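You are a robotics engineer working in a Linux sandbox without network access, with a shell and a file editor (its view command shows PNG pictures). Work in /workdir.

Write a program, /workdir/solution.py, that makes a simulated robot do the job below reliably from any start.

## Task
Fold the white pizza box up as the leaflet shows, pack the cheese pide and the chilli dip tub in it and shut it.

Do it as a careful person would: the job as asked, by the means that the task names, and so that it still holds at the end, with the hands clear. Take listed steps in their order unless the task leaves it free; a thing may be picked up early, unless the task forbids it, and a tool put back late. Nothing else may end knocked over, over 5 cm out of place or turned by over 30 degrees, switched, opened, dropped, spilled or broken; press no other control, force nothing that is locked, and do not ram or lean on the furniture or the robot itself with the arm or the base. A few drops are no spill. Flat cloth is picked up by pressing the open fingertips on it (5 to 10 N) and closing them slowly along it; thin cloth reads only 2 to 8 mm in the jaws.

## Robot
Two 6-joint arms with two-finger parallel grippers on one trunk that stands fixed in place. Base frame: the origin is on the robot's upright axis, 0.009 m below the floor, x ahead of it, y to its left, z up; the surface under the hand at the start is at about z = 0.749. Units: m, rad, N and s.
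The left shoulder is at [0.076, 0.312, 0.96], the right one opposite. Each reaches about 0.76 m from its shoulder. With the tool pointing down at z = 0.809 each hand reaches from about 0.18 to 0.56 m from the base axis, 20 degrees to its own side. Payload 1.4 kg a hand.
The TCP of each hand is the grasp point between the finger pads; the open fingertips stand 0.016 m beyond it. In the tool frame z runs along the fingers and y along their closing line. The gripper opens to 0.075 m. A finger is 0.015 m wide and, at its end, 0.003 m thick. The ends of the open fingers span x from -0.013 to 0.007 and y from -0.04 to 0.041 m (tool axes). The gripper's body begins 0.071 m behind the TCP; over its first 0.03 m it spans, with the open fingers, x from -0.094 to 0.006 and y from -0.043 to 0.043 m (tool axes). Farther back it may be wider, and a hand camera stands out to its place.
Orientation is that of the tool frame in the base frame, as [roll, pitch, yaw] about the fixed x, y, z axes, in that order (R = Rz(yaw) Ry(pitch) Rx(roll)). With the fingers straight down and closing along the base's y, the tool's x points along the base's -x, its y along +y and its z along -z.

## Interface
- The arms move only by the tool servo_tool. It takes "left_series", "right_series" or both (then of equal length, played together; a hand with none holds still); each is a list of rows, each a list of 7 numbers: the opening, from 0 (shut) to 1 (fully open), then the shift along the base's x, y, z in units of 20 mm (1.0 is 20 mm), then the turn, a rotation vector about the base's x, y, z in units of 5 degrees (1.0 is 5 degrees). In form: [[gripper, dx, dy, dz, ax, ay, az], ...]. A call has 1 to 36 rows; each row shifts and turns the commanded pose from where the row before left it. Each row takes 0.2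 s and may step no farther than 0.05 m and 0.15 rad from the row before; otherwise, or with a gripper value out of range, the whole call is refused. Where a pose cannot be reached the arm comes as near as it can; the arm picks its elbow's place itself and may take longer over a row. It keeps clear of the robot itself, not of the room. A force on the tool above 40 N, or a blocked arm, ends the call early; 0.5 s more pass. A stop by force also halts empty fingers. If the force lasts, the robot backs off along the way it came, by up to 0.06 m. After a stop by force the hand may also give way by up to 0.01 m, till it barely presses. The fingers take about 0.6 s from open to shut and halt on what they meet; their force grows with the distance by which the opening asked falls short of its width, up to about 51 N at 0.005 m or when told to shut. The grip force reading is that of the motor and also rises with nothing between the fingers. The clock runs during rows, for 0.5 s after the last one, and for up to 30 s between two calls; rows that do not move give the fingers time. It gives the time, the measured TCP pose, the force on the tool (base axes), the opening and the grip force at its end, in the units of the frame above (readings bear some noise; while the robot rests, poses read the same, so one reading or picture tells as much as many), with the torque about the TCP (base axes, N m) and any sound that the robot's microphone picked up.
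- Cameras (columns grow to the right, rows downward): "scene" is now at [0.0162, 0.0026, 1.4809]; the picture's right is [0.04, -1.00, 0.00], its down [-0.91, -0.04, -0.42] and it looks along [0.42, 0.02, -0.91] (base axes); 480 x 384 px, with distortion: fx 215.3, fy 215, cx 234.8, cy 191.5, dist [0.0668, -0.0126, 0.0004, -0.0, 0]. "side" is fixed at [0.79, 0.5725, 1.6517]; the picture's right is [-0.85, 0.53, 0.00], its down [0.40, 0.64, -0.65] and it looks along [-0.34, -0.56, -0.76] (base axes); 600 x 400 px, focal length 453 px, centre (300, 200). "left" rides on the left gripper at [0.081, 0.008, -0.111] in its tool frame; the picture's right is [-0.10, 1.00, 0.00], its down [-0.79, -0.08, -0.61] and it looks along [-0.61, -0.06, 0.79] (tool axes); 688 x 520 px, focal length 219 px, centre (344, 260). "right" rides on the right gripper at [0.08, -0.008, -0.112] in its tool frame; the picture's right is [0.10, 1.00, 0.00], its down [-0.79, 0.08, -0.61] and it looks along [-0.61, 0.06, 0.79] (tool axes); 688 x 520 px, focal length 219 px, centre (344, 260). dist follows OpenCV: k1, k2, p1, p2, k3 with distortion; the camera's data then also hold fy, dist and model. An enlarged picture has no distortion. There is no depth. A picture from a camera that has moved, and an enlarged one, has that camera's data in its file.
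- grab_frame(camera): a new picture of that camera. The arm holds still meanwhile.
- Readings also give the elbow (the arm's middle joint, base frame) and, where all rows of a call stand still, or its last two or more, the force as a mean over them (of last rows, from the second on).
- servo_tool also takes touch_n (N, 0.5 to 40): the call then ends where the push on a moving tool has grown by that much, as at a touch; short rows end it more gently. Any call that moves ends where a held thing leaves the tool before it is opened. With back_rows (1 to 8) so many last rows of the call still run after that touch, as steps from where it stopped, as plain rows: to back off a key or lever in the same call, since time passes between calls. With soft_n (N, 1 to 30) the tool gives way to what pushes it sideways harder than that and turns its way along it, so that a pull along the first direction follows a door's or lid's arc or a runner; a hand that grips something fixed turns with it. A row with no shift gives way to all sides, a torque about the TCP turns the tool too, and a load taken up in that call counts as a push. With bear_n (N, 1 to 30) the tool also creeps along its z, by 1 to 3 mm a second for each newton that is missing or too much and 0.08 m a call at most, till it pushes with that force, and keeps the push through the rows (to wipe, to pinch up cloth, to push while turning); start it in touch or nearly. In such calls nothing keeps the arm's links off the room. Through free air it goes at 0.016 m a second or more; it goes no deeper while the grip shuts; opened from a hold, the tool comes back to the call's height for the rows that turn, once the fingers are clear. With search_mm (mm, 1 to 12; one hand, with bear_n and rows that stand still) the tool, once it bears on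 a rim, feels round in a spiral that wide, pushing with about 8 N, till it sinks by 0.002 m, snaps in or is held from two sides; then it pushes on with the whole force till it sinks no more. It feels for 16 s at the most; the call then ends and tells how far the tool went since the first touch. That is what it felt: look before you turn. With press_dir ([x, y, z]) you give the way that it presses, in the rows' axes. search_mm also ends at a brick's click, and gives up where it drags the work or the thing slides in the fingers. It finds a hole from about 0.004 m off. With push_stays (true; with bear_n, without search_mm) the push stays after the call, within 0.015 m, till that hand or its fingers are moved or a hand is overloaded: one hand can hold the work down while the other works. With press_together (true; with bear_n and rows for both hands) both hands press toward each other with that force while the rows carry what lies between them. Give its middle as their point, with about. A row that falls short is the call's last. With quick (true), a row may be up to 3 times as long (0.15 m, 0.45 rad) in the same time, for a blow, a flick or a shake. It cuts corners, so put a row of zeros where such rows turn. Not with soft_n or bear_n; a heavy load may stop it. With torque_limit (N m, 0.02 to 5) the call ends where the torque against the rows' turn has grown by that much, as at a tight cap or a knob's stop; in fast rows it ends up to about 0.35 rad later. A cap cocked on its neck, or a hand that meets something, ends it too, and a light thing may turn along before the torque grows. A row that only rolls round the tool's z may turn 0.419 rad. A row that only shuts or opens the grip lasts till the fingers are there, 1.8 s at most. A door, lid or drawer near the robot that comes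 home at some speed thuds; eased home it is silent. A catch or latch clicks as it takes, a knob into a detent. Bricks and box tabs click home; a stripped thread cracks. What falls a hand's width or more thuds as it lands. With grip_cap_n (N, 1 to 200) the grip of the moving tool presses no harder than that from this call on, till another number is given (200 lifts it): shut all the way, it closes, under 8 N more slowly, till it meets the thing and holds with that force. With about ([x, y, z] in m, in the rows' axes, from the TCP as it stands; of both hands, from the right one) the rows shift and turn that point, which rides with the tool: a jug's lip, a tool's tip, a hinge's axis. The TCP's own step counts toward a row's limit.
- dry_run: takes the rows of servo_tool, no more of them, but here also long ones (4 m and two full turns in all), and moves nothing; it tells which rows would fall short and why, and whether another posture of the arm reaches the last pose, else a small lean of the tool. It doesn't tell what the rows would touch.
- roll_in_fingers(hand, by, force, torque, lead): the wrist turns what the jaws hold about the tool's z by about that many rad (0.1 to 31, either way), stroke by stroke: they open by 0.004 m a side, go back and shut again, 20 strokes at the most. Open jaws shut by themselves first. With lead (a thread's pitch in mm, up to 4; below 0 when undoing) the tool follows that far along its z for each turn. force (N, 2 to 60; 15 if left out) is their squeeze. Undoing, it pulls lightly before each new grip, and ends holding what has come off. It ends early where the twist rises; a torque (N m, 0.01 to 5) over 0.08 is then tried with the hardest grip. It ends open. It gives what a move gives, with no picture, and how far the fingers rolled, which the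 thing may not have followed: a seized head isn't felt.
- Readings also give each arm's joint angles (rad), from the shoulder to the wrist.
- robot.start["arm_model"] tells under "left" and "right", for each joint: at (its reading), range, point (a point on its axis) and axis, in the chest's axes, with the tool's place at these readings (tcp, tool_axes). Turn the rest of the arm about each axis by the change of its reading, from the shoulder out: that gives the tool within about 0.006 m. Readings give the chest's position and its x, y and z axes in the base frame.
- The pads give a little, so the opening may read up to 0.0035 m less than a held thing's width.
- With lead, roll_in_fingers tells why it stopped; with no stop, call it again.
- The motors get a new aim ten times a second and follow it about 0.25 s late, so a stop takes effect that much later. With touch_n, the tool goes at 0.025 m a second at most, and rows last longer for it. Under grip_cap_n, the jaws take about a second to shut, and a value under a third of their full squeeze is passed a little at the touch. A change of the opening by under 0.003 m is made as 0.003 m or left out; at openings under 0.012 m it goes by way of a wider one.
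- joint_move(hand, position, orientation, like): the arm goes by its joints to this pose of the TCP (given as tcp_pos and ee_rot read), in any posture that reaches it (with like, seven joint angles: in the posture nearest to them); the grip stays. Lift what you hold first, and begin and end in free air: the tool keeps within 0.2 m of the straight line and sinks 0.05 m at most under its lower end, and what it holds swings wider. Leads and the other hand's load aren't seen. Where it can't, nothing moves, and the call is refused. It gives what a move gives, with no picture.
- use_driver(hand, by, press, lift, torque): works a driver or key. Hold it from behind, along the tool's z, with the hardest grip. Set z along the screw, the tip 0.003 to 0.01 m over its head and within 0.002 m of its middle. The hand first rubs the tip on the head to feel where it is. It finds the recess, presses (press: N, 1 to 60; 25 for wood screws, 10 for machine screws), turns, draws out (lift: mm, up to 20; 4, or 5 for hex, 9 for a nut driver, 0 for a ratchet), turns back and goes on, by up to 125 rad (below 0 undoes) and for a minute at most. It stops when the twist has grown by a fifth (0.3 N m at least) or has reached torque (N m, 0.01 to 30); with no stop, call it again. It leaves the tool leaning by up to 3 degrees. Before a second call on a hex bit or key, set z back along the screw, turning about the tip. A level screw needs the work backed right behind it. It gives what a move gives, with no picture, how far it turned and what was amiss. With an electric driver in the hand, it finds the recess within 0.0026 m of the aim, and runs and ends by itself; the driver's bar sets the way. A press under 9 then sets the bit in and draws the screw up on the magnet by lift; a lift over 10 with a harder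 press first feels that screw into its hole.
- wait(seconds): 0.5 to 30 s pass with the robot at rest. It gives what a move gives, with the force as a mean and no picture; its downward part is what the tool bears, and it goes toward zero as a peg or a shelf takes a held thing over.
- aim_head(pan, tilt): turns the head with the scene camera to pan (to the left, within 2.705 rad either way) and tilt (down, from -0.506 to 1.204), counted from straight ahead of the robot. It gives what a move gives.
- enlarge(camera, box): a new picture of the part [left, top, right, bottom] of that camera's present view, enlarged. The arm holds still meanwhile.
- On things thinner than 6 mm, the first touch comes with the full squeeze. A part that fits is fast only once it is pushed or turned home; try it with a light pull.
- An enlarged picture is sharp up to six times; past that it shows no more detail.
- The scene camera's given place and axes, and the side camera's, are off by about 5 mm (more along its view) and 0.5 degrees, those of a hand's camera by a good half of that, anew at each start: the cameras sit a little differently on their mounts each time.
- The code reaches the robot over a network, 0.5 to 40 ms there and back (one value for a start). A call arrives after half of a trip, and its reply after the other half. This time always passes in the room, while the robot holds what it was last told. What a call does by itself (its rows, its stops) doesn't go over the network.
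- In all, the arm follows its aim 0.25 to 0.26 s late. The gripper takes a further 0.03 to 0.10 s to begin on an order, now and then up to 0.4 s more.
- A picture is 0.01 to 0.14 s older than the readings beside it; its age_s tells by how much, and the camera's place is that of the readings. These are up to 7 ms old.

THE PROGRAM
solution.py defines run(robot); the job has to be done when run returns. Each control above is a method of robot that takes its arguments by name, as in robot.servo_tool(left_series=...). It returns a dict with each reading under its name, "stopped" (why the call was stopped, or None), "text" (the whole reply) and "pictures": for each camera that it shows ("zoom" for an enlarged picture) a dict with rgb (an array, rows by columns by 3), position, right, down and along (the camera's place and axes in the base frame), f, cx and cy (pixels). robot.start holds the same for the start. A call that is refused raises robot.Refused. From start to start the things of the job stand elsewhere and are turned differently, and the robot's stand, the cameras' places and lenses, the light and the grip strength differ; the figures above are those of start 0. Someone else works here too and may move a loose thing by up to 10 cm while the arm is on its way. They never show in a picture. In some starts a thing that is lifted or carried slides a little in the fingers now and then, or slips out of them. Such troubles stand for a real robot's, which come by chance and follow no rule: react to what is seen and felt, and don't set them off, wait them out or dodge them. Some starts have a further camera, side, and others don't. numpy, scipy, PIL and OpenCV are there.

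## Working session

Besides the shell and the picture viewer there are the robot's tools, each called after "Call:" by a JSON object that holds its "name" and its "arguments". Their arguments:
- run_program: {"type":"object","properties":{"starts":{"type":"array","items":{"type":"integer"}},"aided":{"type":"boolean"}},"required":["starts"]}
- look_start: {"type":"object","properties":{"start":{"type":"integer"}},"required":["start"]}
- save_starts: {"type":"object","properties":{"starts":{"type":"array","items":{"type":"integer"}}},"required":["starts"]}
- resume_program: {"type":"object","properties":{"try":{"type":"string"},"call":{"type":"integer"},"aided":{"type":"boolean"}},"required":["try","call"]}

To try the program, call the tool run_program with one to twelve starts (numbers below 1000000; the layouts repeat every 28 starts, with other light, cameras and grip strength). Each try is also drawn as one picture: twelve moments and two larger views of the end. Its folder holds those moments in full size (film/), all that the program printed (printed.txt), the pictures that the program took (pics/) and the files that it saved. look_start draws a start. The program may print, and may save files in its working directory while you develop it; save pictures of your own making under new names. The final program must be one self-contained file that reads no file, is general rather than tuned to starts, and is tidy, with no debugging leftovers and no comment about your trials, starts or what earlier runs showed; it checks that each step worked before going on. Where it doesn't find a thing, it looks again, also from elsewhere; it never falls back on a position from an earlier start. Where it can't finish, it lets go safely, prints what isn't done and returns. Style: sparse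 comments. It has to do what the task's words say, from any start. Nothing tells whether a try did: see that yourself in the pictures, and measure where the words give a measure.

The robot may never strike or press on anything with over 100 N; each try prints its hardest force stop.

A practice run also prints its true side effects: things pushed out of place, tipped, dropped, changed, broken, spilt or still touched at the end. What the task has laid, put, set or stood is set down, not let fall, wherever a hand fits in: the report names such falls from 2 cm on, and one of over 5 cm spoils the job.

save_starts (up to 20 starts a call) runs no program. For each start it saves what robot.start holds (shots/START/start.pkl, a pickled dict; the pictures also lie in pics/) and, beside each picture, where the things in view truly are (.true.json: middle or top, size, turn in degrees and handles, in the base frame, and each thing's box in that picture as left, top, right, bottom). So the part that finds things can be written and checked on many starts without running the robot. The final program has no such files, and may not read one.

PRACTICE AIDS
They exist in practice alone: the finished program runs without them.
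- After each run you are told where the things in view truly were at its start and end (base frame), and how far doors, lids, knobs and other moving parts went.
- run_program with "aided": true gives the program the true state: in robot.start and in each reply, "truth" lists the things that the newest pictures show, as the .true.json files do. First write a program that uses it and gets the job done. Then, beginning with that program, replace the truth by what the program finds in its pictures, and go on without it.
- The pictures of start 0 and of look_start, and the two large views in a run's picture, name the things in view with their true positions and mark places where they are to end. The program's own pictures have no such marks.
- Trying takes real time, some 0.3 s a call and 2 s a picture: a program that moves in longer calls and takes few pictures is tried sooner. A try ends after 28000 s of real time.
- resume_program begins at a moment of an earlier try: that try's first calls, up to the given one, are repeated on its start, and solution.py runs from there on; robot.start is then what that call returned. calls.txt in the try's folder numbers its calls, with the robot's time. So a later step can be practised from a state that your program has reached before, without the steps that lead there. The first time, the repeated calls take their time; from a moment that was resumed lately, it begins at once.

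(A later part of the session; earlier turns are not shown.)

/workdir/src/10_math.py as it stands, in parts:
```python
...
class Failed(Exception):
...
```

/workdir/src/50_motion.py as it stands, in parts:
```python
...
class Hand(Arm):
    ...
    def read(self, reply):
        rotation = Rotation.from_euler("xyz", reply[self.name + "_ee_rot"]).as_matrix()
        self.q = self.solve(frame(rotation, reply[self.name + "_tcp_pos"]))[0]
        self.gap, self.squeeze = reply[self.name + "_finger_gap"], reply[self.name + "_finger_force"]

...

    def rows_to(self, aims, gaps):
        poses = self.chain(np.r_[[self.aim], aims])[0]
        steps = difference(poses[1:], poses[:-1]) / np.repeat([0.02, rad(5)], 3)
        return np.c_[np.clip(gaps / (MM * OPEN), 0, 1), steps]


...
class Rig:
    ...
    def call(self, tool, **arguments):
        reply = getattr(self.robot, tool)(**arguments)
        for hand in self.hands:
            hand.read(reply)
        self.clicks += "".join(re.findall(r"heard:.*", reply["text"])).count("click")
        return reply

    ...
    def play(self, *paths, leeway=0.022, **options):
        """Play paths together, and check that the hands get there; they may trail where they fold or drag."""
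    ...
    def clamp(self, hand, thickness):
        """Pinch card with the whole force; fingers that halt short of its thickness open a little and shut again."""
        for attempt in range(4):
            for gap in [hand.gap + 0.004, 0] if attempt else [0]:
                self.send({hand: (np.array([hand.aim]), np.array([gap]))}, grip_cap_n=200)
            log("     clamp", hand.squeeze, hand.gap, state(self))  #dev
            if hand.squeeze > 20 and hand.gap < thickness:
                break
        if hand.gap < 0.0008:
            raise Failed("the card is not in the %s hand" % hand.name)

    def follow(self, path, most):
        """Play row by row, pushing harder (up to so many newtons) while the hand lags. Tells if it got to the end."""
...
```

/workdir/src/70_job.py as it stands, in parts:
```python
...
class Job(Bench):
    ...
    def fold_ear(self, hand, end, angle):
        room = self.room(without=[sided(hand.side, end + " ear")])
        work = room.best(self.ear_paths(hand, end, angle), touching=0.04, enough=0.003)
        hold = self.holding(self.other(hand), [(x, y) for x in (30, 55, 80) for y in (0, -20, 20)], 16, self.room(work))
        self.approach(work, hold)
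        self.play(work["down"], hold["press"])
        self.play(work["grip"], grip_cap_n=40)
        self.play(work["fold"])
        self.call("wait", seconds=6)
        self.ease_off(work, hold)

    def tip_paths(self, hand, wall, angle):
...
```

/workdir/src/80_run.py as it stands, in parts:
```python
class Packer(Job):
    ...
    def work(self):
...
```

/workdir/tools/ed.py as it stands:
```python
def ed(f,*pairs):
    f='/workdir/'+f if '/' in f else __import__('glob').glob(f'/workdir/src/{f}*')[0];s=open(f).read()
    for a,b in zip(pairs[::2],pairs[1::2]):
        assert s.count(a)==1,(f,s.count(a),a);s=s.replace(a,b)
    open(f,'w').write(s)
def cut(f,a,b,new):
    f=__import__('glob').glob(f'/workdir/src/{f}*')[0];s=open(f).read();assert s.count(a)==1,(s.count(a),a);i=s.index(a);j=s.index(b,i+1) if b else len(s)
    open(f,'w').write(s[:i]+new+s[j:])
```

```bash
cd /workdir && python3 - <<'E'
exec(open('tools/ed.py').read())
ed('50','''        if hand.gap < 0.0008:
            raise Failed("the card is not in the %s hand" % hand.name)

    def follow''','''        hand.check_card()

    def follow''','''    def rows_to(self, aims, gaps):''','''    def check_card(self):
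        if self.gap < 0.0008:
            raise Failed("the card is not in the %s hand" % self.name)

    def rows_to(self, aims, gaps):''')
ed('70','''        self.play(work["fold"])
        self.call("wait", seconds=8)
        self.play(work["ease"], grip_cap_n=7)''','''        self.play(work["fold"])
        self.call("wait", seconds=8)
        work.hand.check_card()
        self.play(work["ease"], grip_cap_n=7)''')
E
for d in runs/083_start* runs/078_start*; do sed -n '/CP.*left back ear/,/CP.*fold the back/p' $d/log.txt | grep -E '^ +[lr].fold.*box\+' | grep -oE ' g[0-9]+' | tr '\n' ' '; echo -n '|'; done
tools/build <<'E'
FROM='083_start37/cp140'
def script(job,resumed): job.work()
E
```

```text
 g2  g2 | g2  g2  g2 | g2  g2 | g2  g2 || g2  g2 | g2  g2 | g2  g2 | g2  g2 | g2  g2 | g2  g2 | g2  g2 | g2 | g2  g2 | g2  g2 | g2  g2 | g2  g2 | g2  g2 | g2  g2 | g2  g2 | g2  g2 | g2  g2 | g2  g2 | g2  g2  g2 |
```

Call:
{"name": "run_program", "arguments": {"starts": [37,48,201,202,203,204,205,206,207,208,209,210], "aided": true}}

```text
start 37: the program ran to its end; ended at 1009 s after 437 calls; force stops 0; side effects: none; picture: runs/084_start37/film.png
truly, at the start (base frame, m): white pizza box middle [0.49, -0.073, 0.75], turned 10.0 degrees; cheese pide middle [0.367, 0.319, 0.765], turned 179.0 degrees; white pizza box inside top [0.489, -0.071, 0.751], turned 10.0 degrees; chilli dip tub middle [0.51, -0.362, 0.764], turned -41.0 degrees; pide board middle [0.367, 0.319, 0.751], turned 91.0 degrees; white pizza box lid flap middle [0.443, 0.191, 0.75], turned to 0.0 degrees (shut 90.0, open 0.0); white pizza box left front ear middle [0.365, -0.193, 0.75], turned to -0.0 degrees (shut 90.0, open 0.0); white pizza box left lid wing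 middle [0.325, 0.087, 0.75], turned to 0.0 degrees (shut 90.0, open 0.0); white pizza box lid middle [0.458, 0.108, 0.75], turned to 0.0 degrees (shut 90.0, open 0.0)
truly, at the end (base frame, m): white pizza box middle [0.373, -0.005, 0.75], turned -95.0 degrees; cheese pide middle [0.37, -0.002, 0.762], turned 79.0 degrees; white pizza box inside top [0.375, -0.005, 0.751], turned -95.0 degrees; chilli dip tub middle [0.4, -0.083, 0.767], turned -46.0 degrees; pide board middle [0.367, 0.319, 0.751], turned 91.0 degrees; white pizza box right side middle [0.361, -0.126, 0.773], turned to 89.5 degrees (shut 90.0, open 0.0)
truly, parts that move: white pizza box lid flap turns from 90 (shut) to 0 (open) degrees: 0 at the start, -17.7 to 129.5 on the way, 86.8 at the end; white pizza box left front ear turns from 90 (shut) to 0 (open) degrees: -0 at the start, -21.2 to 152.6 on the way, 89.6 at the end; white pizza box left lid wing turns from 90 (shut) to 0 (open) degrees: 0 at the start, 0 to 149.3 on the way, 88.9 at the end; white pizza box lid turns from 90 (shut) to 0 (open) degrees: 0 at the start, -0.9 to 93.1 on the way, 92.7 at the end; white pizza box back wall turns from 90 (shut) to 0 (open) degrees: -0 at the start, -0.9 to 90.4 on the way, 89.8 at the end; white pizza box left back ear turns from 90 (shut) to 0 (open) degrees: 0 at the start, -21.2 to 147.3 on the way, 86.5 at the end; white pizza box left side turns from 90 (shut) to 0 (open) degrees: 0 at the start, 0 to 143.6 on the way, 89.5 at the end; white pizza box right lid wing turns from 90 (shut) to 0 (open) degrees: 0 at the start, 0 to 144 on the way, 87.5 at the end

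start 48: the program ran to its end; ended at 1004 s after 449 calls; force stops 0; side effects: none; picture: runs/084_start48/film.png
truly, at the start (base frame, m): white pizza box middle [0.525, 0.017, 0.745], turned 71.0 degrees; cheese pide middle [0.669, 0.385, 0.761], turned 71.0 degrees; white pizza box inside top [0.523, 0.017, 0.747], turned 71.0 degrees; chilli dip tub middle [0.523, -0.296, 0.76], turned 176.0 degrees; white pizza box right lid wing middle [0.394, 0.205, 0.745], turned to 0.0 degrees (shut 90.0, open 0.0); white pizza box left back ear middle [0.389, -0.088, 0.745], turned to 0.0 degrees (shut 90.0, open 0.0); pide board middle [0.669, 0.385, 0.747], turned -17.0 degrees; white pizza box left side middle [0.477, -0.119, 0.745], turned to 0.0 degrees (shut 90.0, open 0.0)
truly, at the end (base frame, m): white pizza box middle [0.375, 0.0, 0.745], turned -92.0 degrees; cheese pide middle [0.372, 0.008, 0.758], turned -98.0 degrees; white pizza box inside top [0.376, 0.0, 0.747], turned -92.0 degrees; chilli dip tub middle [0.406, -0.073, 0.763], turned 174.0 degrees
truly, parts that move: white pizza box right lid wing turns from 90 (shut) to 0 (open) degrees: 0 at the start, 0 to 144.7 on the way, 87.7 at the end; white pizza box left back ear turns from 90 (shut) to 0 (open) degrees: 0 at the start, -58.8 to 147.4 on the way, 86.4 at the end; white pizza box left side turns from 90 (shut) to 0 (open) degrees: 0 at the start, 0 to 154.9 on the way, 90.1 at the end; white pizza box lid turns from 90 (shut) to 0 (open) degrees: 0 at the start, -0.5 to 95.3 on the way, 95.3 at the end; white pizza box back wall turns from 90 (shut) to 0 (open) degrees: -0 at the start, -0.9 to 89.3 on the way, 88.7 at the end; white pizza box right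 back ear turns from 90 (shut) to 0 (open) degrees: 0 at the start, -33.8 to 151.2 on the way, 89.4 at the end; white pizza box lid flap turns from 90 (shut) to 0 (open) degrees: 0 at the start, -13.5 to 128.8 on the way, 84.3 at the end; white pizza box right side turns from 90 (shut) to 0 (open) degrees: 0 at the start, 0 to 148 on the way, 90.2 at the end

start 201: the program ran to its end; ended at 1037 s after 463 calls; force stops 0; side effects: none; picture: runs/084_start201/film.png
truly, at the start (base frame, m): white pizza box middle [0.412, 0.014, 0.746], turned -125.0 degrees; cheese pide middle [0.46, 0.404, 0.761], turned -3.0 degrees; white pizza box inside top [0.414, 0.013, 0.747], turned -125.0 degrees; chilli dip tub middle [0.312, -0.245, 0.76], turned -56.0 degrees; white pizza box right front ear middle [0.25, -0.048, 0.746], turned to -0.0 degrees (shut 90.0, open 0.0); white pizza box right side middle [0.329, -0.104, 0.746], turned to 0.0 degrees (shut 90.0, open 0.0); white pizza box front wall middle [0.335, 0.069, 0.746], turned to -0.0 degrees (shut 90.0, open 0.0); white pizza box wall top middle [0.314, 0.084, 0.746], turned to -0.0 degrees (shut 90.0, open 0.0); white pizza box inner wall middle [0.294, 0.098, 0.746], turned to -0.0 degrees (shut 90.0, open 0.0); white pizza box right back ear middle [0.406, -0.157, 0.746], turned to 0.0 degrees (shut 90.0, open 0.0); pide board middle [0.46, 0.404, 0.747], turned -91.0 degrees; white pizza box back wall middle [0.489, -0.04, 0.746], turned to -0.0 degrees (shut 90.0, open 0.0); white pizza box right lid wing middle [0.487, -0.202, 0.746], turned to 0.0 degrees (shut 90.0, open 0.0); white pizza box left front ear middle [0.416, 0.188, 0.746], turned to -0.0 degrees (shut 90.0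, open 0.0); white pizza box left side middle [0.495, 0.132, 0.746], turned to 0.0 degrees (shut 90.0, open 0.0); white pizza box lid middle [0.562, -0.091, 0.746], turned to -0.0 degrees (shut 90.0, open 0.0)
truly, at the end (base frame, m): white pizza box middle [0.368, -0.001, 0.746], turned -93.0 degrees; cheese pide middle [0.364, 0.007, 0.758], turned -98.0 degrees; white pizza box inside top [0.37, -0.001, 0.747], turned -93.0 degrees; chilli dip tub middle [0.399, -0.071, 0.763], turned -89.0 degrees; pide board middle [0.46, 0.405, 0.747], turned -91.0 degrees
truly, parts that move: white pizza box right front ear turns from 90 (shut) to 0 (open) degrees: -0 at the start, -27 to 152.9 on the way, 89.6 at the end; white pizza box right side turns from 90 (shut) to 0 (open) degrees: 0 at the start, 0 to 145.7 on the way, 90.4 at the end; white pizza box front wall turns from 90 (shut) to 0 (open) degrees: -0 at the start, -0 to 91.3 on the way, 89.3 at the end; white pizza box wall top turns from 90 (shut) to 0 (open) degrees: -0 at the start, -0 to 97.8 on the way, 89.5 at the end; white pizza box inner wall turns from 90 (shut) to 0 (open) degrees: -0 at the start, -0 to 108.7 on the way, 89.6 at the end; white pizza box right back ear turns from 90 (shut) to 0 (open) degrees: 0 at the start, -27 to 154.7 on the way, 89.4 at the end; white pizza box back wall turns from 90 (shut) to 0 (open) degrees: -0 at the start, -0.9 to 90.6 on the way, 87.4 at the end; white pizza box right lid wing turns from 90 (shut) to 0 (open) degrees: 0 at the start, 0 to 149.1 on the way, 88.6 at the end
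Trouble (pack the pide): the pide does not go down

start 202: the program ran to its end; ended at 941 s after 414 calls; force stops 0; side effects: none; picture: runs/084_start202/film.png
truly, at the start (base frame, m): white pizza box middle [0.371, -0.026, 0.74], turned -71.0 degrees; cheese pide middle [0.371, 0.346, 0.756], turned -53.0 degrees; white pizza box inside top [0.373, -0.025, 0.742], turned -71.0 degrees; chilli dip tub middle [0.447, -0.265, 0.755], turned -109.0 degrees; white pizza box left back ear middle [0.413, 0.141, 0.74], turned to 0.0 degrees (shut 90.0, open 0.0); white pizza box left side middle [0.324, 0.111, 0.74], turned to 0.0 degrees (shut 90.0, open 0.0); white pizza box left lid wing middle [0.503, 0.162, 0.74], turned to 0.0 degrees (shut 90.0, open 0.0); white pizza box left front ear middle [0.233, 0.079, 0.74], turned to -0.0 degrees (shut 90.0, open 0.0); pide board middle [0.371, 0.346, 0.742], turned -141.0 degrees; white pizza box back wall middle [0.46, 0.005, 0.74], turned to -0.0 degrees (shut 90.0, open 0.0); white pizza box lid middle [0.544, 0.034, 0.74], turned to 0.0 degrees (shut 90.0, open 0.0); white pizza box front wall middle [0.282, -0.056, 0.74], turned to -0.0 degrees (shut 90.0, open 0.0); white pizza box wall top middle [0.257, -0.065, 0.74], turned to -0.0 degrees (shut 90.0, open 0.0); white pizza box inner wall middle [0.234, -0.073, 0.74], turned to 0.0 degrees (shut 90.0, open 0.0); white pizza box lid flap middle [0.624, 0.062, 0.74], turned to 0.0 degrees (shut 90.0, open 0.0); white pizza box right front ear middle [0.327, -0.193, 0.74], turned to -0.0 degrees (shut 90.0, open 0.0)
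truly, at the end (base frame, m): white pizza box middle [0.37, -0.006, 0.74], turned -93.0 degrees; cheese pide middle [0.361, 0.008, 0.753], turned -103.0 degrees; white pizza box inside top [0.371, -0.006, 0.742], turned -93.0 degrees; chilli dip tub middle [0.393, -0.077, 0.758], turned -92.0 degrees; pide board middle [0.37, 0.346, 0.742], turned -141.0 degrees
truly, parts that move: white pizza box left back ear turns from 90 (shut) to 0 (open) degrees: 0 at the start, -24.9 to 147.6 on the way, 86.6 at the end; white pizza box left side turns from 90 (shut) to 0 (open) degrees: 0 at the start, 0 to 145 on the way, 90.7 at the end; white pizza box left lid wing turns from 90 (shut) to 0 (open) degrees: 0 at the start, 0 to 149 on the way, 88.6 at the end; white pizza box left front ear turns from 90 (shut) to 0 (open) degrees: -0 at the start, -24.9 to 152.9 on the way, 89.6 at the end; white pizza box back wall turns from 90 (shut) to 0 (open) degrees: -0 at the start, -0.9 to 89.8 on the way, 88.4 at the end; white pizza box lid turns from 90 (shut) to 0 (open) degrees: 0 at the start, -1.2 to 94.5 on the way, 94.4 at the end; white pizza box front wall turns from 90 (shut) to 0 (open) degrees: -0 at the start, -0 to 90.8 on the way, 89.3 at the end; white pizza box wall top turns from 90 (shut) to 0 (open) degrees: -0 at the start, -0 to 97.6 on the way, 88.6 at the end

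start 203: the program ran to its end; ended at 980 s after 433 calls; force stops 0; side effects: none; picture: runs/084_start203/film.png
truly, at the start (base frame, m): white pizza box middle [0.397, 0.043, 0.737], turned -94.0 degrees; cheese pide middle [0.496, 0.372, 0.753], turned 45.0 degrees; white pizza box inside top [0.399, 0.042, 0.739], turned -94.0 degrees; chilli dip tub middle [0.351, -0.216, 0.752], turned 119.0 degrees; white pizza box right front ear middle [0.291, -0.095, 0.737], turned to -0.0 degrees (shut 90.0, open 0.0); white pizza box wall top middle [0.277, 0.05, 0.737], turned to -0.0 degrees (shut 90.0, open 0.0); white pizza box inner wall middle [0.252, 0.052, 0.737], turned to -0.0 degrees (shut 90.0, open 0.0); white pizza box front wall middle [0.303, 0.049, 0.737], turned to -0.0 degrees (shut 90.0, open 0.0); white pizza box right side middle [0.388, -0.101, 0.737], turned to 0.0 degrees (shut 90.0, open 0.0); white pizza box right back ear middle [0.481, -0.107, 0.737], turned to 0.0 degrees (shut 90.0, open 0.0); pide board middle [0.496, 0.372, 0.739], turned -43.0 degrees; white pizza box back wall middle [0.491, 0.036, 0.737], turned to -0.0 degrees (shut 90.0, open 0.0); white pizza box left front ear middle [0.31, 0.193, 0.737], turned to -0.0 degrees (shut 90.0, open 0.0); white pizza box left side middle [0.407, 0.186, 0.737], turned to 0.0 degrees (shut 90.0, open 0.0); white pizza box right lid wing middle [0.574, -0.103, 0.737], turned to 0.0 degrees (shut 90.0, open 0.0); white pizza box lid middle [0.58, 0.03, 0.737], turned to -0.0 degrees (shut 90.0, open 0.0)
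truly, at the end (base frame, m): white pizza box middle [0.379, 0.003, 0.737], turned -92.0 degrees; cheese pide middle [0.372, 0.018, 0.75], turned -101.0 degrees; white pizza box inside top [0.381, 0.002, 0.739], turned -92.0 degrees; chilli dip tub middle [0.407, -0.066, 0.755], turned 106.0 degrees; pide board middle [0.495, 0.372, 0.739], turned -43.0 degrees
truly, parts that move: white pizza box right front ear turns from 90 (shut) to 0 (open) degrees: -0 at the start, -28.4 to 153.1 on the way, 89.6 at the end; white pizza box wall top turns from 90 (shut) to 0 (open) degrees: -0 at the start, -0 to 97.7 on the way, 86.8 at the end; white pizza box inner wall turns from 90 (shut) to 0 (open) degrees: -0 at the start, -0 to 110.5 on the way, 92.3 at the end; white pizza box front wall turns from 90 (shut) to 0 (open) degrees: -0 at the start, -0 to 91.1 on the way, 89.4 at the end; white pizza box right side turns from 90 (shut) to 0 (open) degrees: 0 at the start, 0 to 146.8 on the way, 89.6 at the end; white pizza box right back ear turns from 90 (shut) to 0 (open) degrees: 0 at the start, -28.3 to 156.7 on the way, 89.4 at the end; white pizza box back wall turns from 90 (shut) to 0 (open) degrees: -0 at the start, -0.9 to 90.6 on the way, 88.8 at the end; white pizza box left front ear turns from 90 (shut) to 0 (open) degrees: -0 at the start, -27.8 to 152.1 on the way, 89.6 at the end

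start 204: the program ran to its end; ended at 989 s after 446 calls; force stops 0; side effects: none; picture: runs/084_start204/film.png
truly, at the start (base frame, m): white pizza box middle [0.443, -0.097, 0.734], turned -117.0 degrees; cheese pide middle [0.519, 0.28, 0.75], turned -8.0 degrees; white pizza box inside top [0.444, -0.098, 0.736], turned -117.0 degrees; chilli dip tub middle [0.492, -0.304, 0.749], turned 118.0 degrees; white pizza box right side middle [0.377, -0.225, 0.734], turned to 0.0 degrees (shut 90.0, open 0.0); white pizza box right front ear middle [0.291, -0.181, 0.734], turned to -0.0 degrees (shut 90.0, open 0.0); white pizza box right back ear middle [0.461, -0.268, 0.734], turned to -0.0 degrees (shut 90.0, open 0.0); pide board middle [0.519, 0.28, 0.736], turned -96.0 degrees; white pizza box right lid wing middle [0.548, -0.301, 0.734], turned to 0.0 degrees (shut 90.0, open 0.0)
truly, at the end (base frame, m): white pizza box middle [0.382, 0.004, 0.734], turned -92.0 degrees; cheese pide middle [0.373, 0.02, 0.747], turned -103.0 degrees; white pizza box inside top [0.383, 0.004, 0.736], turned -92.0 degrees; chilli dip tub middle [0.407, -0.065, 0.752], turned 134.0 degrees
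truly, parts that move: white pizza box right side turns from 90 (shut) to 0 (open) degrees: 0 at the start, 0 to 147.2 on the way, 90.5 at the end; white pizza box right front ear turns from 90 (shut) to 0 (open) degrees: -0 at the start, -30.8 to 153.1 on the way, 89.6 at the end; white pizza box right back ear turns from 90 (shut) to 0 (open) degrees: -0 at the start, -30.7 to 151.2 on the way, 89.4 at the end; white pizza box right lid wing turns from 90 (shut) to 0 (open) degrees: 0 at the start, 0 to 147.3 on the way, 87.9 at the end; white pizza box left front ear turns from 90 (shut) to 0 (open) degrees: 0 at the start, -27.9 to 152.5 on the way, 89.6 at the end; white pizza box front wall turns from 90 (shut) to 0 (open) degrees: -0 at the start, -0 to 91.1 on the way, 89.3 at the end; white pizza box wall top turns from 90 (shut) to 0 (open) degrees: -0 at the start, -0 to 96.7 on the way, 87.4 at the end; white pizza box inner wall turns from 90 (shut) to 0 (open) degrees: 0 at the start, 0 to 108.9 on the way, 91.7 at the end

start 205: the program ran to its end; ended at 971 s after 433 calls; force stops 0; side effects: none; picture: runs/084_start205/film.png
truly, at the start (base frame, m): white pizza box middle [0.49, -0.073, 0.749], turned 10.0 degrees; cheese pide middle [0.367, 0.319, 0.765], turned 179.0 degrees; white pizza box inside top [0.489, -0.071, 0.751], turned 10.0 degrees; chilli dip tub middle [0.51, -0.362, 0.764], turned -41.0 degrees; white pizza box left front ear middle [0.365, -0.193, 0.749], turned to -0.0 degrees (shut 90.0, open 0.0); white pizza box left side middle [0.348, -0.098, 0.749], turned to 0.0 degrees (shut 90.0, open 0.0); white pizza box left lid wing middle [0.325, 0.087, 0.749], turned to 0.0 degrees (shut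 90.0, open 0.0); white pizza box left back ear middle [0.332, -0.006, 0.749], turned to 0.0 degrees (shut 90.0, open 0.0); white pizza box front wall middle [0.506, -0.166, 0.749], turned to -0.0 degrees (shut 90.0, open 0.0); white pizza box wall top middle [0.511, -0.191, 0.749], turned to -0.0 degrees (shut 90.0, open 0.0); white pizza box inner wall middle [0.515, -0.216, 0.749], turned to 0.0 degrees (shut 90.0, open 0.0); white pizza box lid middle [0.458, 0.108, 0.749], turned to 0.0 degrees (shut 90.0, open 0.0); white pizza box lid flap middle [0.443, 0.191, 0.749], turned to 0.0 degrees (shut 90.0, open 0.0); white pizza box back wall middle [0.473, 0.02, 0.749], turned to -0.0 degrees (shut 90.0, open 0.0); pide board middle [0.367, 0.319, 0.751], turned 91.0 degrees; white pizza box right front ear middle [0.648, -0.143, 0.749], turned to -0.0 degrees (shut 90.0, open 0.0)
truly, at the end (base frame, m): white pizza box middle [0.383, 0.004, 0.749], turned -93.0 degrees; cheese pide middle [0.374, 0.014, 0.762], turned 79.0 degrees; white pizza box inside top [0.385, 0.004, 0.751], turned -93.0 degrees; chilli dip tub middle [0.406, -0.07, 0.767], turned -25.0 degrees; pide board middle [0.367, 0.32, 0.751], turned 91.0 degrees
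truly, parts that move: white pizza box left front ear turns from 90 (shut) to 0 (open) degrees: -0 at the start, -19.8 to 153.2 on the way, 89.6 at the end; white pizza box left side turns from 90 (shut) to 0 (open) degrees: 0 at the start, 0 to 143.1 on the way, 90.1 at the end; white pizza box left lid wing turns from 90 (shut) to 0 (open) degrees: 0 at the start, 0 to 148.5 on the way, 88.3 at the end; white pizza box left back ear turns from 90 (shut) to 0 (open) degrees: 0 at the start, -19.7 to 154.8 on the way, 90 at the end; white pizza box front wall turns from 90 (shut) to 0 (open) degrees: -0 at the start, -0 to 91.5 on the way, 89.4 at the end; white pizza box wall top turns from 90 (shut) to 0 (open) degrees: -0 at the start, -0 to 96.7 on the way, 86.7 at the end; white pizza box inner wall turns from 90 (shut) to 0 (open) degrees: 0 at the start, 0 to 109.7 on the way, 92.4 at the end; white pizza box lid turns from 90 (shut) to 0 (open) degrees: 0 at the start, -0.4 to 94.4 on the way, 94.4 at the end

start 206: the program ran to its end; ended at 995 s after 433 calls; force stops 0; side effects: none; picture: runs/084_start206/film.png
truly, at the start (base frame, m): white pizza box middle [0.37, 0.034, 0.735], turned -97.0 degrees; cheese pide middle [0.373, 0.498, 0.75], turned 143.0 degrees; white pizza box inside top [0.371, 0.034, 0.736], turned -97.0 degrees; chilli dip tub middle [0.409, -0.217, 0.749], turned -159.0 degrees; white pizza box right front ear middle [0.256, -0.097, 0.735], turned to -0.0 degrees (shut 90.0, open 0.0); white pizza box front wall middle [0.276, 0.045, 0.735], turned to -0.0 degrees (shut 90.0, open 0.0); white pizza box wall top middle [0.25, 0.049, 0.735], turned to -0.0 degrees (shut 90.0, open 0.0); white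 pizza box right side middle [0.352, -0.109, 0.735], turned to 0.0 degrees (shut 90.0, open 0.0); white pizza box inner wall middle [0.225, 0.052, 0.735], turned to 0.0 degrees (shut 90.0, open 0.0); white pizza box right back ear middle [0.445, -0.12, 0.735], turned to 0.0 degrees (shut 90.0, open 0.0); white pizza box back wall middle [0.463, 0.022, 0.735], turned to -0.0 degrees (shut 90.0, open 0.0); pide board middle [0.373, 0.498, 0.736], turned 55.0 degrees; white pizza box left front ear middle [0.291, 0.189, 0.735], turned to -0.0 degrees (shut 90.0, open 0.0); white pizza box left side middle [0.387, 0.177, 0.735], turned to 0.0 degrees (shut 90.0, open 0.0); white pizza box right lid wing middle [0.538, -0.122, 0.735], turned to 0.0 degrees (shut 90.0, open 0.0); white pizza box lid middle [0.552, 0.012, 0.735], turned to 0.0 degrees (shut 90.0, open 0.0)
truly, at the end (base frame, m): white pizza box middle [0.367, -0.001, 0.735], turned -93.0 degrees; cheese pide middle [0.362, 0.004, 0.747], turned 82.0 degrees; white pizza box inside top [0.369, -0.001, 0.736], turned -93.0 degrees; chilli dip tub middle [0.399, -0.071, 0.752], turned -161.0 degrees; pide board middle [0.373, 0.498, 0.736], turned 55.0 degrees
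truly, parts that move: white pizza box right front ear turns from 90 (shut) to 0 (open) degrees: -0 at the start, -71 to 158.5 on the way, 89.6 at the end; white pizza box front wall turns from 90 (shut) to 0 (open) degrees: -0 at the start, -0 to 91.4 on the way, 89.3 at the end; white pizza box wall top turns from 90 (shut) to 0 (open) degrees: -0 at the start, -0 to 97.6 on the way, 86.8 at the end; white pizza box right side turns from 90 (shut) to 0 (open) degrees: 0 at the start, 0 to 158.4 on the way, 89.7 at the end; white pizza box inner wall turns from 90 (shut) to 0 (open) degrees: 0 at the start, 0 to 109.7 on the way, 92.3 at the end; white pizza box right back ear turns from 90 (shut) to 0 (open) degrees: 0 at the start, -70.9 to 147.1 on the way, 89.4 at the end; white pizza box back wall turns from 90 (shut) to 0 (open) degrees: -0 at the start, -0.9 to 88.7 on the way, 88.7 at the end; white pizza box left front ear turns from 90 (shut) to 0 (open) degrees: -0 at the start, -27.9 to 152.8 on the way, 89.6 at the end

start 207: the program ran to its end; ended at 957 s after 437 calls; force stops 0; side effects: none; picture: runs/084_start207/film.png
truly, at the start (base frame, m): white pizza box middle [0.381, -0.014, 0.75], turned -75.0 degrees; cheese pide middle [0.431, 0.243, 0.766], turned 15.0 degrees; white pizza box inside top [0.382, -0.013, 0.752], turned -75.0 degrees; chilli dip tub middle [0.248, -0.238, 0.765], turned -171.0 degrees; white pizza box left side middle [0.344, 0.126, 0.75], turned to 0.0 degrees (shut 90.0, open 0.0); white pizza box left back ear middle [0.435, 0.149, 0.75], turned to 0.0 degrees (shut 90.0, open 0.0); pide board middle [0.431, 0.243, 0.752], turned -73.0 degrees; white pizza box right front ear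 middle [0.323, -0.178, 0.75], turned to -0.0 degrees (shut 90.0, open 0.0); white pizza box front wall middle [0.289, -0.037, 0.75], turned to -0.0 degrees (shut 90.0, open 0.0); white pizza box left front ear middle [0.251, 0.101, 0.75], turned to -0.0 degrees (shut 90.0, open 0.0); white pizza box wall top middle [0.264, -0.044, 0.75], turned to -0.0 degrees (shut 90.0, open 0.0); white pizza box inner wall middle [0.24, -0.05, 0.75], turned to -0.0 degrees (shut 90.0, open 0.0); white pizza box right side middle [0.417, -0.153, 0.75], turned to 0.0 degrees (shut 90.0, open 0.0); white pizza box left lid wing middle [0.527, 0.163, 0.75], turned to 0.0 degrees (shut 90.0, open 0.0); white pizza box back wall middle [0.472, 0.01, 0.75], turned to -0.0 degrees (shut 90.0, open 0.0); white pizza box right back ear middle [0.507, -0.13, 0.75], turned to 0.0 degrees (shut 90.0, open 0.0)
truly, at the end (base frame, m): white pizza box middle [0.38, -0.008, 0.75], turned -93.0 degrees; cheese pide middle [0.373, 0.004, 0.763], turned -103.0 degrees; white pizza box inside top [0.382, -0.008, 0.752], turned -93.0 degrees; chilli dip tub middle [0.404, -0.078, 0.768], turned 145.0 degrees; pide board middle [0.431, 0.243, 0.752], turned -73.0 degrees
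truly, parts that move: white pizza box left side turns from 90 (shut) to 0 (open) degrees: 0 at the start, 0 to 149 on the way, 89.6 at the end; white pizza box left back ear turns from 90 (shut) to 0 (open) degrees: 0 at the start, -38 to 146.9 on the way, 86 at the end; white pizza box right front ear turns from 90 (shut) to 0 (open) degrees: -0 at the start, -30.8 to 152.8 on the way, 89.6 at the end; white pizza box front wall turns from 90 (shut) to 0 (open) degrees: -0 at the start, -0 to 90.8 on the way, 89.3 at the end; white pizza box left front ear turns from 90 (shut) to 0 (open) degrees: -0 at the start, -38.1 to 153.3 on the way, 89.6 at the end; white pizza box wall top turns from 90 (shut) to 0 (open) degrees: -0 at the start, -0 to 97.9 on the way, 87.5 at the end; white pizza box inner wall turns from 90 (shut) to 0 (open) degrees: -0 at the start, -0 to 108.7 on the way, 91.6 at the end; white pizza box right side turns from 90 (shut) to 0 (open) degrees: 0 at the start, 0 to 147.3 on the way, 89.7 at the end

start 208: the program ran to its end; ended at 1033 s after 449 calls; force stops 0; side effects: none; picture: runs/084_start208/film.png
truly, at the start (base frame, m): white pizza box middle [0.321, 0.065, 0.738], turned -123.0 degrees; cheese pide middle [0.357, 0.358, 0.754], turned 1.0 degrees; white pizza box inside top [0.323, 0.064, 0.74], turned -123.0 degrees; chilli dip tub middle [0.396, -0.276, 0.753], turned 99.0 degrees; white pizza box right back ear middle [0.32, -0.107, 0.738], turned to 0.0 degrees (shut 90.0, open 0.0); white pizza box right side middle [0.242, -0.056, 0.738], turned to 0.0 degrees (shut 90.0, open 0.0); white pizza box right lid wing middle [0.403, -0.15, 0.738], turned to 0.0 degrees (shut 90.0, open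 0.0); white pizza box back wall middle [0.4, 0.013, 0.738], turned to -0.0 degrees (shut 90.0, open 0.0); white pizza box lid middle [0.474, -0.036, 0.738], turned to -0.0 degrees (shut 90.0, open 0.0); white pizza box right front ear middle [0.161, -0.002, 0.738], turned to -0.0 degrees (shut 90.0, open 0.0); white pizza box lid flap middle [0.545, -0.083, 0.738], turned to 0.0 degrees (shut 90.0, open 0.0); pide board middle [0.357, 0.358, 0.74], turned -87.0 degrees; white pizza box front wall middle [0.243, 0.117, 0.738], turned to -0.0 degrees (shut 90.0, open 0.0); white pizza box wall top middle [0.221, 0.131, 0.738], turned to -0.0 degrees (shut 90.0, open 0.0); white pizza box inner wall middle [0.2, 0.145, 0.738], turned to -0.0 degrees (shut 90.0, open 0.0); white pizza box left back ear middle [0.479, 0.133, 0.738], turned to 0.0 degrees (shut 90.0, open 0.0)
truly, at the end (base frame, m): white pizza box middle [0.378, -0.001, 0.738], turned -92.0 degrees; cheese pide middle [0.37, 0.011, 0.751], turned -100.0 degrees; white pizza box inside top [0.379, -0.001, 0.74], turned -92.0 degrees; chilli dip tub middle [0.405, -0.075, 0.756], turned 118.0 degrees; pide board middle [0.357, 0.357, 0.74], turned -87.0 degrees
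truly, parts that move: white pizza box right back ear turns from 90 (shut) to 0 (open) degrees: 0 at the start, -69.1 to 153.9 on the way, 89.4 at the end; white pizza box right side turns from 90 (shut) to 0 (open) degrees: 0 at the start, 0 to 157.8 on the way, 90.2 at the end; white pizza box right lid wing turns from 90 (shut) to 0 (open) degrees: 0 at the start, 0 to 147.4 on the way, 87.8 at the end; white pizza box back wall turns from 90 (shut) to 0 (open) degrees: -0 at the start, -0.9 to 89.4 on the way, 87.4 at the end; white pizza box lid turns from 90 (shut) to 0 (open) degrees: -0 at the start, -1.1 to 95.5 on the way, 95.5 at the end; white pizza box right front ear turns from 90 (shut) to 0 (open) degrees: -0 at the start, -69.1 to 157.6 on the way, 89.6 at the end; white pizza box lid flap turns from 90 (shut) to 0 (open) degrees: 0 at the start, -14.3 to 129.6 on the way, 84.1 at the end; white pizza box front wall turns from 90 (shut) to 0 (open) degrees: -0 at the start, -0 to 91.2 on the way, 89.3 at the end

start 209: the program ran to its end; ended at 1077 s after 474 calls; force stops 0; side effects: none; picture: runs/084_start209/film.png
truly, at the start (base frame, m): white pizza box middle [0.422, 0.026, 0.751], turned -95.0 degrees; cheese pide middle [0.441, 0.345, 0.766], turned 36.0 degrees; white pizza box inside top [0.423, 0.026, 0.752], turned -95.0 degrees; chilli dip tub middle [0.448, -0.213, 0.765], turned -39.0 degrees; white pizza box left front ear middle [0.338, 0.178, 0.751], turned to -0.0 degrees (shut 90.0, open 0.0); white pizza box right front ear middle [0.312, -0.109, 0.751], turned to -0.0 degrees (shut 90.0, open 0.0); white pizza box inner wall middle [0.277, 0.039, 0.751], turned to -0.0 degrees (shut 90.0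, open 0.0); white pizza box wall top middle [0.302, 0.037, 0.751], turned to -0.0 degrees (shut 90.0, open 0.0); white pizza box front wall middle [0.328, 0.035, 0.751], turned to -0.0 degrees (shut 90.0, open 0.0); white pizza box left side middle [0.435, 0.17, 0.751], turned to 0.0 degrees (shut 90.0, open 0.0); white pizza box right side middle [0.408, -0.118, 0.751], turned to 0.0 degrees (shut 90.0, open 0.0); white pizza box left back ear middle [0.528, 0.161, 0.751], turned to 0.0 degrees (shut 90.0, open 0.0); white pizza box back wall middle [0.515, 0.018, 0.751], turned to -0.0 degrees (shut 90.0, open 0.0); pide board middle [0.441, 0.345, 0.752], turned -52.0 degrees; white pizza box right back ear middle [0.502, -0.126, 0.751], turned to 0.0 degrees (shut 90.0, open 0.0); white pizza box left lid wing middle [0.619, 0.143, 0.751], turned to 0.0 degrees (shut 90.0, open 0.0)
truly, at the end (base frame, m): white pizza box middle [0.364, -0.004, 0.751], turned -92.0 degrees; cheese pide middle [0.356, 0.01, 0.763], turned -100.0 degrees; white pizza box inside top [0.366, -0.004, 0.752], turned -92.0 degrees; chilli dip tub middle [0.388, -0.074, 0.768], turned -20.0 degrees; pide board middle [0.441, 0.345, 0.752], turned -52.0 degrees
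truly, parts that move: white pizza box left front ear turns from 90 (shut) to 0 (open) degrees: -0 at the start, -74.5 to 158 on the way, 89.6 at the end; white pizza box right front ear turns from 90 (shut) to 0 (open) degrees: -0 at the start, -70.4 to 158.5 on the way, 89.6 at the end; white pizza box inner wall turns from 90 (shut) to 0 (open) degrees: -0 at the start, -0 to 109 on the way, 89.8 at the end; white pizza box wall top turns from 90 (shut) to 0 (open) degrees: -0 at the start, -0 to 97.5 on the way, 89.3 at the end; white pizza box front wall turns from 90 (shut) to 0 (open) degrees: -0 at the start, -0 to 91.3 on the way, 89.3 at the end; white pizza box left side turns from 90 (shut) to 0 (open) degrees: 0 at the start, 0 to 159.4 on the way, 90.8 at the end; white pizza box right side turns from 90 (shut) to 0 (open) degrees: 0 at the start, 0 to 158.2 on the way, 89.8 at the end; white pizza box left back ear turns from 90 (shut) to 0 (open) degrees: 0 at the start, -74.5 to 147.3 on the way, 87.1 at the end

start 210: the program ran to its end; ended at 1071 s after 469 calls; force stops 0; side effects: none; picture: runs/084_start210/film.png
truly, at the start (base frame, m): white pizza box middle [0.499, 0.091, 0.749], turned 115.0 degrees; cheese pide middle [0.469, 0.42, 0.765], turned -165.0 degrees; white pizza box inside top [0.498, 0.09, 0.751], turned 115.0 degrees; chilli dip tub middle [0.342, -0.26, 0.764], turned -60.0 degrees; white pizza box lid flap middle [0.257, -0.024, 0.749], turned to 0.0 degrees (shut 90.0, open 0.0); white pizza box right lid wing middle [0.274, 0.132, 0.749], turned to 0.0 degrees (shut 90.0, open 0.0); white pizza box right back ear middle [0.353, 0.18, 0.749], turned to 0.0 degrees (shut 90.0, open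 0.0); white pizza box lid middle [0.334, 0.012, 0.749], turned to 0.0 degrees (shut 90.0, open 0.0); white pizza box left lid wing middle [0.389, -0.11, 0.749], turned to 0.0 degrees (shut 90.0, open 0.0); white pizza box right side middle [0.438, 0.221, 0.749], turned to 0.0 degrees (shut 90.0, open 0.0); white pizza box back wall middle [0.414, 0.05, 0.749], turned to -0.0 degrees (shut 90.0, open 0.0); white pizza box left back ear middle [0.477, -0.079, 0.749], turned to 0.0 degrees (shut 90.0, open 0.0); white pizza box right front ear middle [0.525, 0.262, 0.749], turned to -0.0 degrees (shut 90.0, open 0.0); white pizza box left side middle [0.561, -0.04, 0.749], turned to 0.0 degrees (shut 90.0, open 0.0); white pizza box front wall middle [0.585, 0.131, 0.749], turned to -0.0 degrees (shut 90.0, open 0.0); pide board middle [0.469, 0.42, 0.751], turned 107.0 degrees
truly, at the end (base frame, m): white pizza box middle [0.372, 0.001, 0.749], turned -93.0 degrees; cheese pide middle [0.367, 0.006, 0.762], turned 81.0 degrees; white pizza box inside top [0.374, 0.001, 0.751], turned -93.0 degrees; chilli dip tub middle [0.403, -0.071, 0.767], turned -63.0 degrees; pide board middle [0.469, 0.419, 0.751], turned 107.0 degrees
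truly, parts that move: white pizza box lid flap turns from 90 (shut) to 0 (open) degrees: 0 at the start, -14.7 to 125.6 on the way, 85.2 at the end; white pizza box right lid wing turns from 90 (shut) to 0 (open) degrees: 0 at the start, 0 to 146.9 on the way, 87.7 at the end; white pizza box right back ear turns from 90 (shut) to 0 (open) degrees: 0 at the start, -42.3 to 148.4 on the way, 89.4 at the end; white pizza box lid turns from 90 (shut) to 0 (open) degrees: 0 at the start, -0.2 to 94.5 on the way, 94.5 at the end; white pizza box left lid wing turns from 90 (shut) to 0 (open) degrees: 0 at the start, 0 to 149.8 on the way, 88.9 at the end; white pizza box right side turns from 90 (shut) to 0 (open) degrees: 0 at the start, 0 to 150.1 on the way, 90 at the end; white pizza box back wall turns from 90 (shut) to 0 (open) degrees: -0 at the start, -0.9 to 90.4 on the way, 88.6 at the end; white pizza box left back ear turns from 90 (shut) to 0 (open) degrees: 0 at the start, -28.5 to 152.8 on the way, 89.9 at the end
```

```bash
cd /workdir && tools/sum 084
```

```text
start37 | 437 shut the box t 1009 real 1277 | again:RB again:Rwing 
      LS90 RS89 RF90 RB90 LF90 LB87 front89 rim86 inner94 back90 lid93 LW89 RW86 flap87
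start48 | 449 shut the box t 1004 real 1270 | again:RB 
      LS91 RS90 RF90 RB90 LF90 LB87 front90 rim89 inner90 back89 lid94 LW88 RW86 flap86
start201 | 463 shut the box t 1037 real 1268 | again:RB again:LB 
    ERR after CP 395 move the box within reach: Failed('the pide does not go down') [('pack', 1331), ('carry', 1281)]
    again:pack the pide 
      LS90 RS90 RF90 RB89 LF90 LB89 front89 rim90 inner90 back86 lid96 RW89 flap84 LW88
start202 | 414 shut the box t 940 real 1177 | again:RB 
      LS90 RS90 RF90 RB90 LF90 LB87 front88 rim90 inner91 back88 lid94 RW88 flap85 LW89
start203 | 433 shut the box t 980 real 1193 | again:RB again:LB 
      LS90 RS90 RF90 RB90 LF90 LB90 front89 rim88 inner93 back89 lid94 LW88 RW88 flap86
start204 | 446 shut the box t 988 real 1236 | again:RB again:LB 
      LS89 RS90 RF90 RB90 LF90 LB92 front90 rim88 inner91 back90 lid93 RW88 flap87 LW89
start205 | 433 shut the box t 971 real 1196 | again:RB again:LB 
      LS90 RS90 RF90 RB90 LF90 LB90 front89 rim87 inner93 back88 lid94 LW89 RW87 flap86
start206 | 433 shut the box t 995 real 1248 | again:RF again:LB 
      LS88 RS89 RF90 RB90 LF90 LB92 front90 rim87 inner93 back89 lid94 RW88 flap86 LW89
start207 | 437 shut the box t 957 real 1174 | again:RB 
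      LS90 RS90 RF90 RB90 LF90 LB86 front89 rim88 inner92 back89 lid94 RW88 flap86 LW88
start208 | 449 shut the box t 1033 real 1336 | again:RF again:LF again:LB 
      LS89 RS90 RF90 RB90 LF90 LB90 front90 rim90 inner90 back87 lid96 RW88 flap84 LW88
start209 | 474 shut the box t 1077 real 1358 | again:RF again:RB again:LF again:LB 
      LS91 RS89 RF90 RB90 LF90 LB87 front89 rim89 inner89 back86 lid95 LW88 RW89 flap84
start210 | 469 shut the box t 1071 real 1332 | again:LB again:Rwing 
      LS88 RS90 RF90 RB90 LF90 LB90 front90 rim86 inner92 back89 lid94 LW89 RW88 flap86
```

```bash
cd /workdir && cp -r src old/src_084 && tools/seg 084_201 'CP 395' 'CP.*pack the pide' | head -40; F=fine tools/seg 084_209 'CP.*lay the' 'CP.*right side' | tail -22; F=fine tools/seg 084_207 'CP.*lay the' 'CP.*right side' | tail -12
```

```text
== CP 395 move the box within reach t 891 real 1093
 look 396 242/294 [373. 0.] -90 [5. 0.] front=90/89 rim=90/87 inner=90/92 back=31/36 lid=17/12 flap=78/76 RS=89/90 RF=91/90 RB=93/91 RW=87/89 LS=89/90
 found pide [464. 402.] 178 [ 4. -3.] -3.0 0
 plan left 7 #4
 found pide [466. 402.] 176 [ 6. -3.] -3.0 0
 l.lift (461 402 755) e(-3 0 -7) F(0 0 3) g49 
 l.carry (367 10 826) e(-2 2 -2) F(0 0 1) g47 
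 l.lower (368 9 757) e(-1 0 12) F(1 0 -4) g47 
ERROR Failed('the pide does not go down') [('pack', 1331), ('carry', 1281)]
 look 413 231/294 [373. 1.] -90 [5. 1.] front=90/89 rim=90/87 inner=90/92 back=31/36 lid=17/12 flap=78/76 RS=89/90 RF=91/90 RB=93/91 RW=87/89 LS=89/90
AGAIN pack the pide
 look 414 246/294 [373. 0.] -90 [5. 0.] front=90/89 rim=90/87 inner=90/92 back=31/36 lid=17/12 flap=78/76 RS=89/90 RF=91/90 RB=93/91 RW=87/89 LS=89/90
 found pide [467. 402.] 178 [ 4. -2.] -3.0 0
 plan left 7 #4
 found pide [468. 402.] 176 [ 6. -2.] -3.0 0
 l.lift (463 403 754) e(-4 2 -9) F(0 0 3) g49 
 l.carry (368 11 827) e(-1 2 -1) F(0 0 1) g49 
 l.lower (369 8 755) e(0 0 10) F(1 0 -4) g49 
 look 428 235/294 [373. 1.] -90 [5. 1.] front=90/89 rim=90/87 inner=90/92 back=31/36 lid=17/12 flap=78/76 RS=89/90 RF=91/90 RB=93/91 RW=87/89 LS=89/90
 found pide [364. 7.] 84 [ 0. -0.] -95.0 0
== CP 430 pack the pide t 959 real 1171
 4 r.fold (141 -19 27) e(-5 -9 2) F(-3 1 2) RS=55
 5 r.fold (142 -18 26) e(-1 -8 -2) F(-2 1 2) RS=56
 6 r.fold (136 -18 30) e(-3 -8 0) F(-2 1 2) RS=66
 7 r.fold (136 -18 30) e(1 -8 -2) F(-2 1 2) RS=67
 7 r.fold (135 -18 31) e(-1 -8 -1) F(-3 1 1) RS=70
 8 r.fold (129 -18 33) e(-2 -8 0) F(-3 1 1) RS=79
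 9 r.fold (127 -18 34) e(0 -8 -1) F(-3 1 0) RS=83
 10 r.fold (123 -18 34) e(1 -8 -1) F(-3 1 0) RS=90
 11 r.fold (120 -18 35) e(2 -8 0) F(-4 1 -1) RS=94
 11 r.fold (117 -18 35) e(-1 -8 0) F(-4 1 -1) RS=99
 12 r.fold (114 -18 34) e(1 -8 0) F(-4 1 -1) RS=104
 13 r.fold (108 -18 32) e(-1 -8 -1) F(-4 1 -2) RS=117
 14 r.fold (105 -18 31) e(0 -8 0) F(-4 1 -2) RS=122
 15 r.fold (101 -18 28) e(0 -8 0) F(-4 1 -3) RS=130
 16 r.fold (98 -18 27) e(0 -8 1) F(-7 1 -7) RS=138 RF=-5 RB=-5
 17 r.fold (96 -18 25) e(2 -8 3) F(-10 1 -12) RS=143 RF=-16 RB=-16
 17 r.fold (96 -18 24) e(1 -8 2) F(-10 1 -12) RS=145 RF=-24 RB=-24
 17 r.fold (95 -18 23) e(0 -8 1) F(-11 1 -13) RS=148 RF=-31 RB=-31
 r.fold (95 -18 23) e(0 -8 1) F(-11 1 -13) RS=148 RF=-31 RB=-31
 r.ease (133 -9 30) e(-1 1 -3) F(1 0 1) RS=94 RF=-38 RB=-38
 look 139 458/471 [390. 6.] -92 [11. 6.] RS=93/94
== CP 139 fold the right side t 232 real 248
 12 r.fold (112 -17 34) e(-1 -7 0) F(-4 1 -1) RS=107
 13 r.fold (107 -17 33) e(-2 -7 0) F(-4 0 -2) RS=116
 14 r.fold (105 -16 32) e(0 -6 1) F(-4 1 -3) RS=120
 15 r.fold (100 -17 28) e(-1 -7 0) F(-4 0 -3) RS=131
 16 r.fold (97 -17 26) e(0 -7 1) F(-7 1 -7) RS=137 RF=-4 RB=-4
 17 r.fold (96 -17 24) e(1 -7 2) F(-10 0 -12) RS=141 RF=-13 RB=-13
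 17 r.fold (96 -17 23) e(1 -7 1) F(-10 0 -12) RS=144 RF=-20 RB=-20
 17 r.fold (95 -16 22) e(0 -6 1) F(-11 1 -12) RS=146 RF=-26 RB=-26
 r.fold (95 -16 22) e(0 -6 1) F(-11 1 -12) RS=146 RF=-26 RB=-26
 r.ease (132 -9 30) e(-1 1 -2) F(1 0 2) RS=88 RF=-14 RB=-14
 look 138 496/500 [379. -67.] -88 [-5. -4.] RS=87/88
== CP 138 fold the right side t 231 real 242
```

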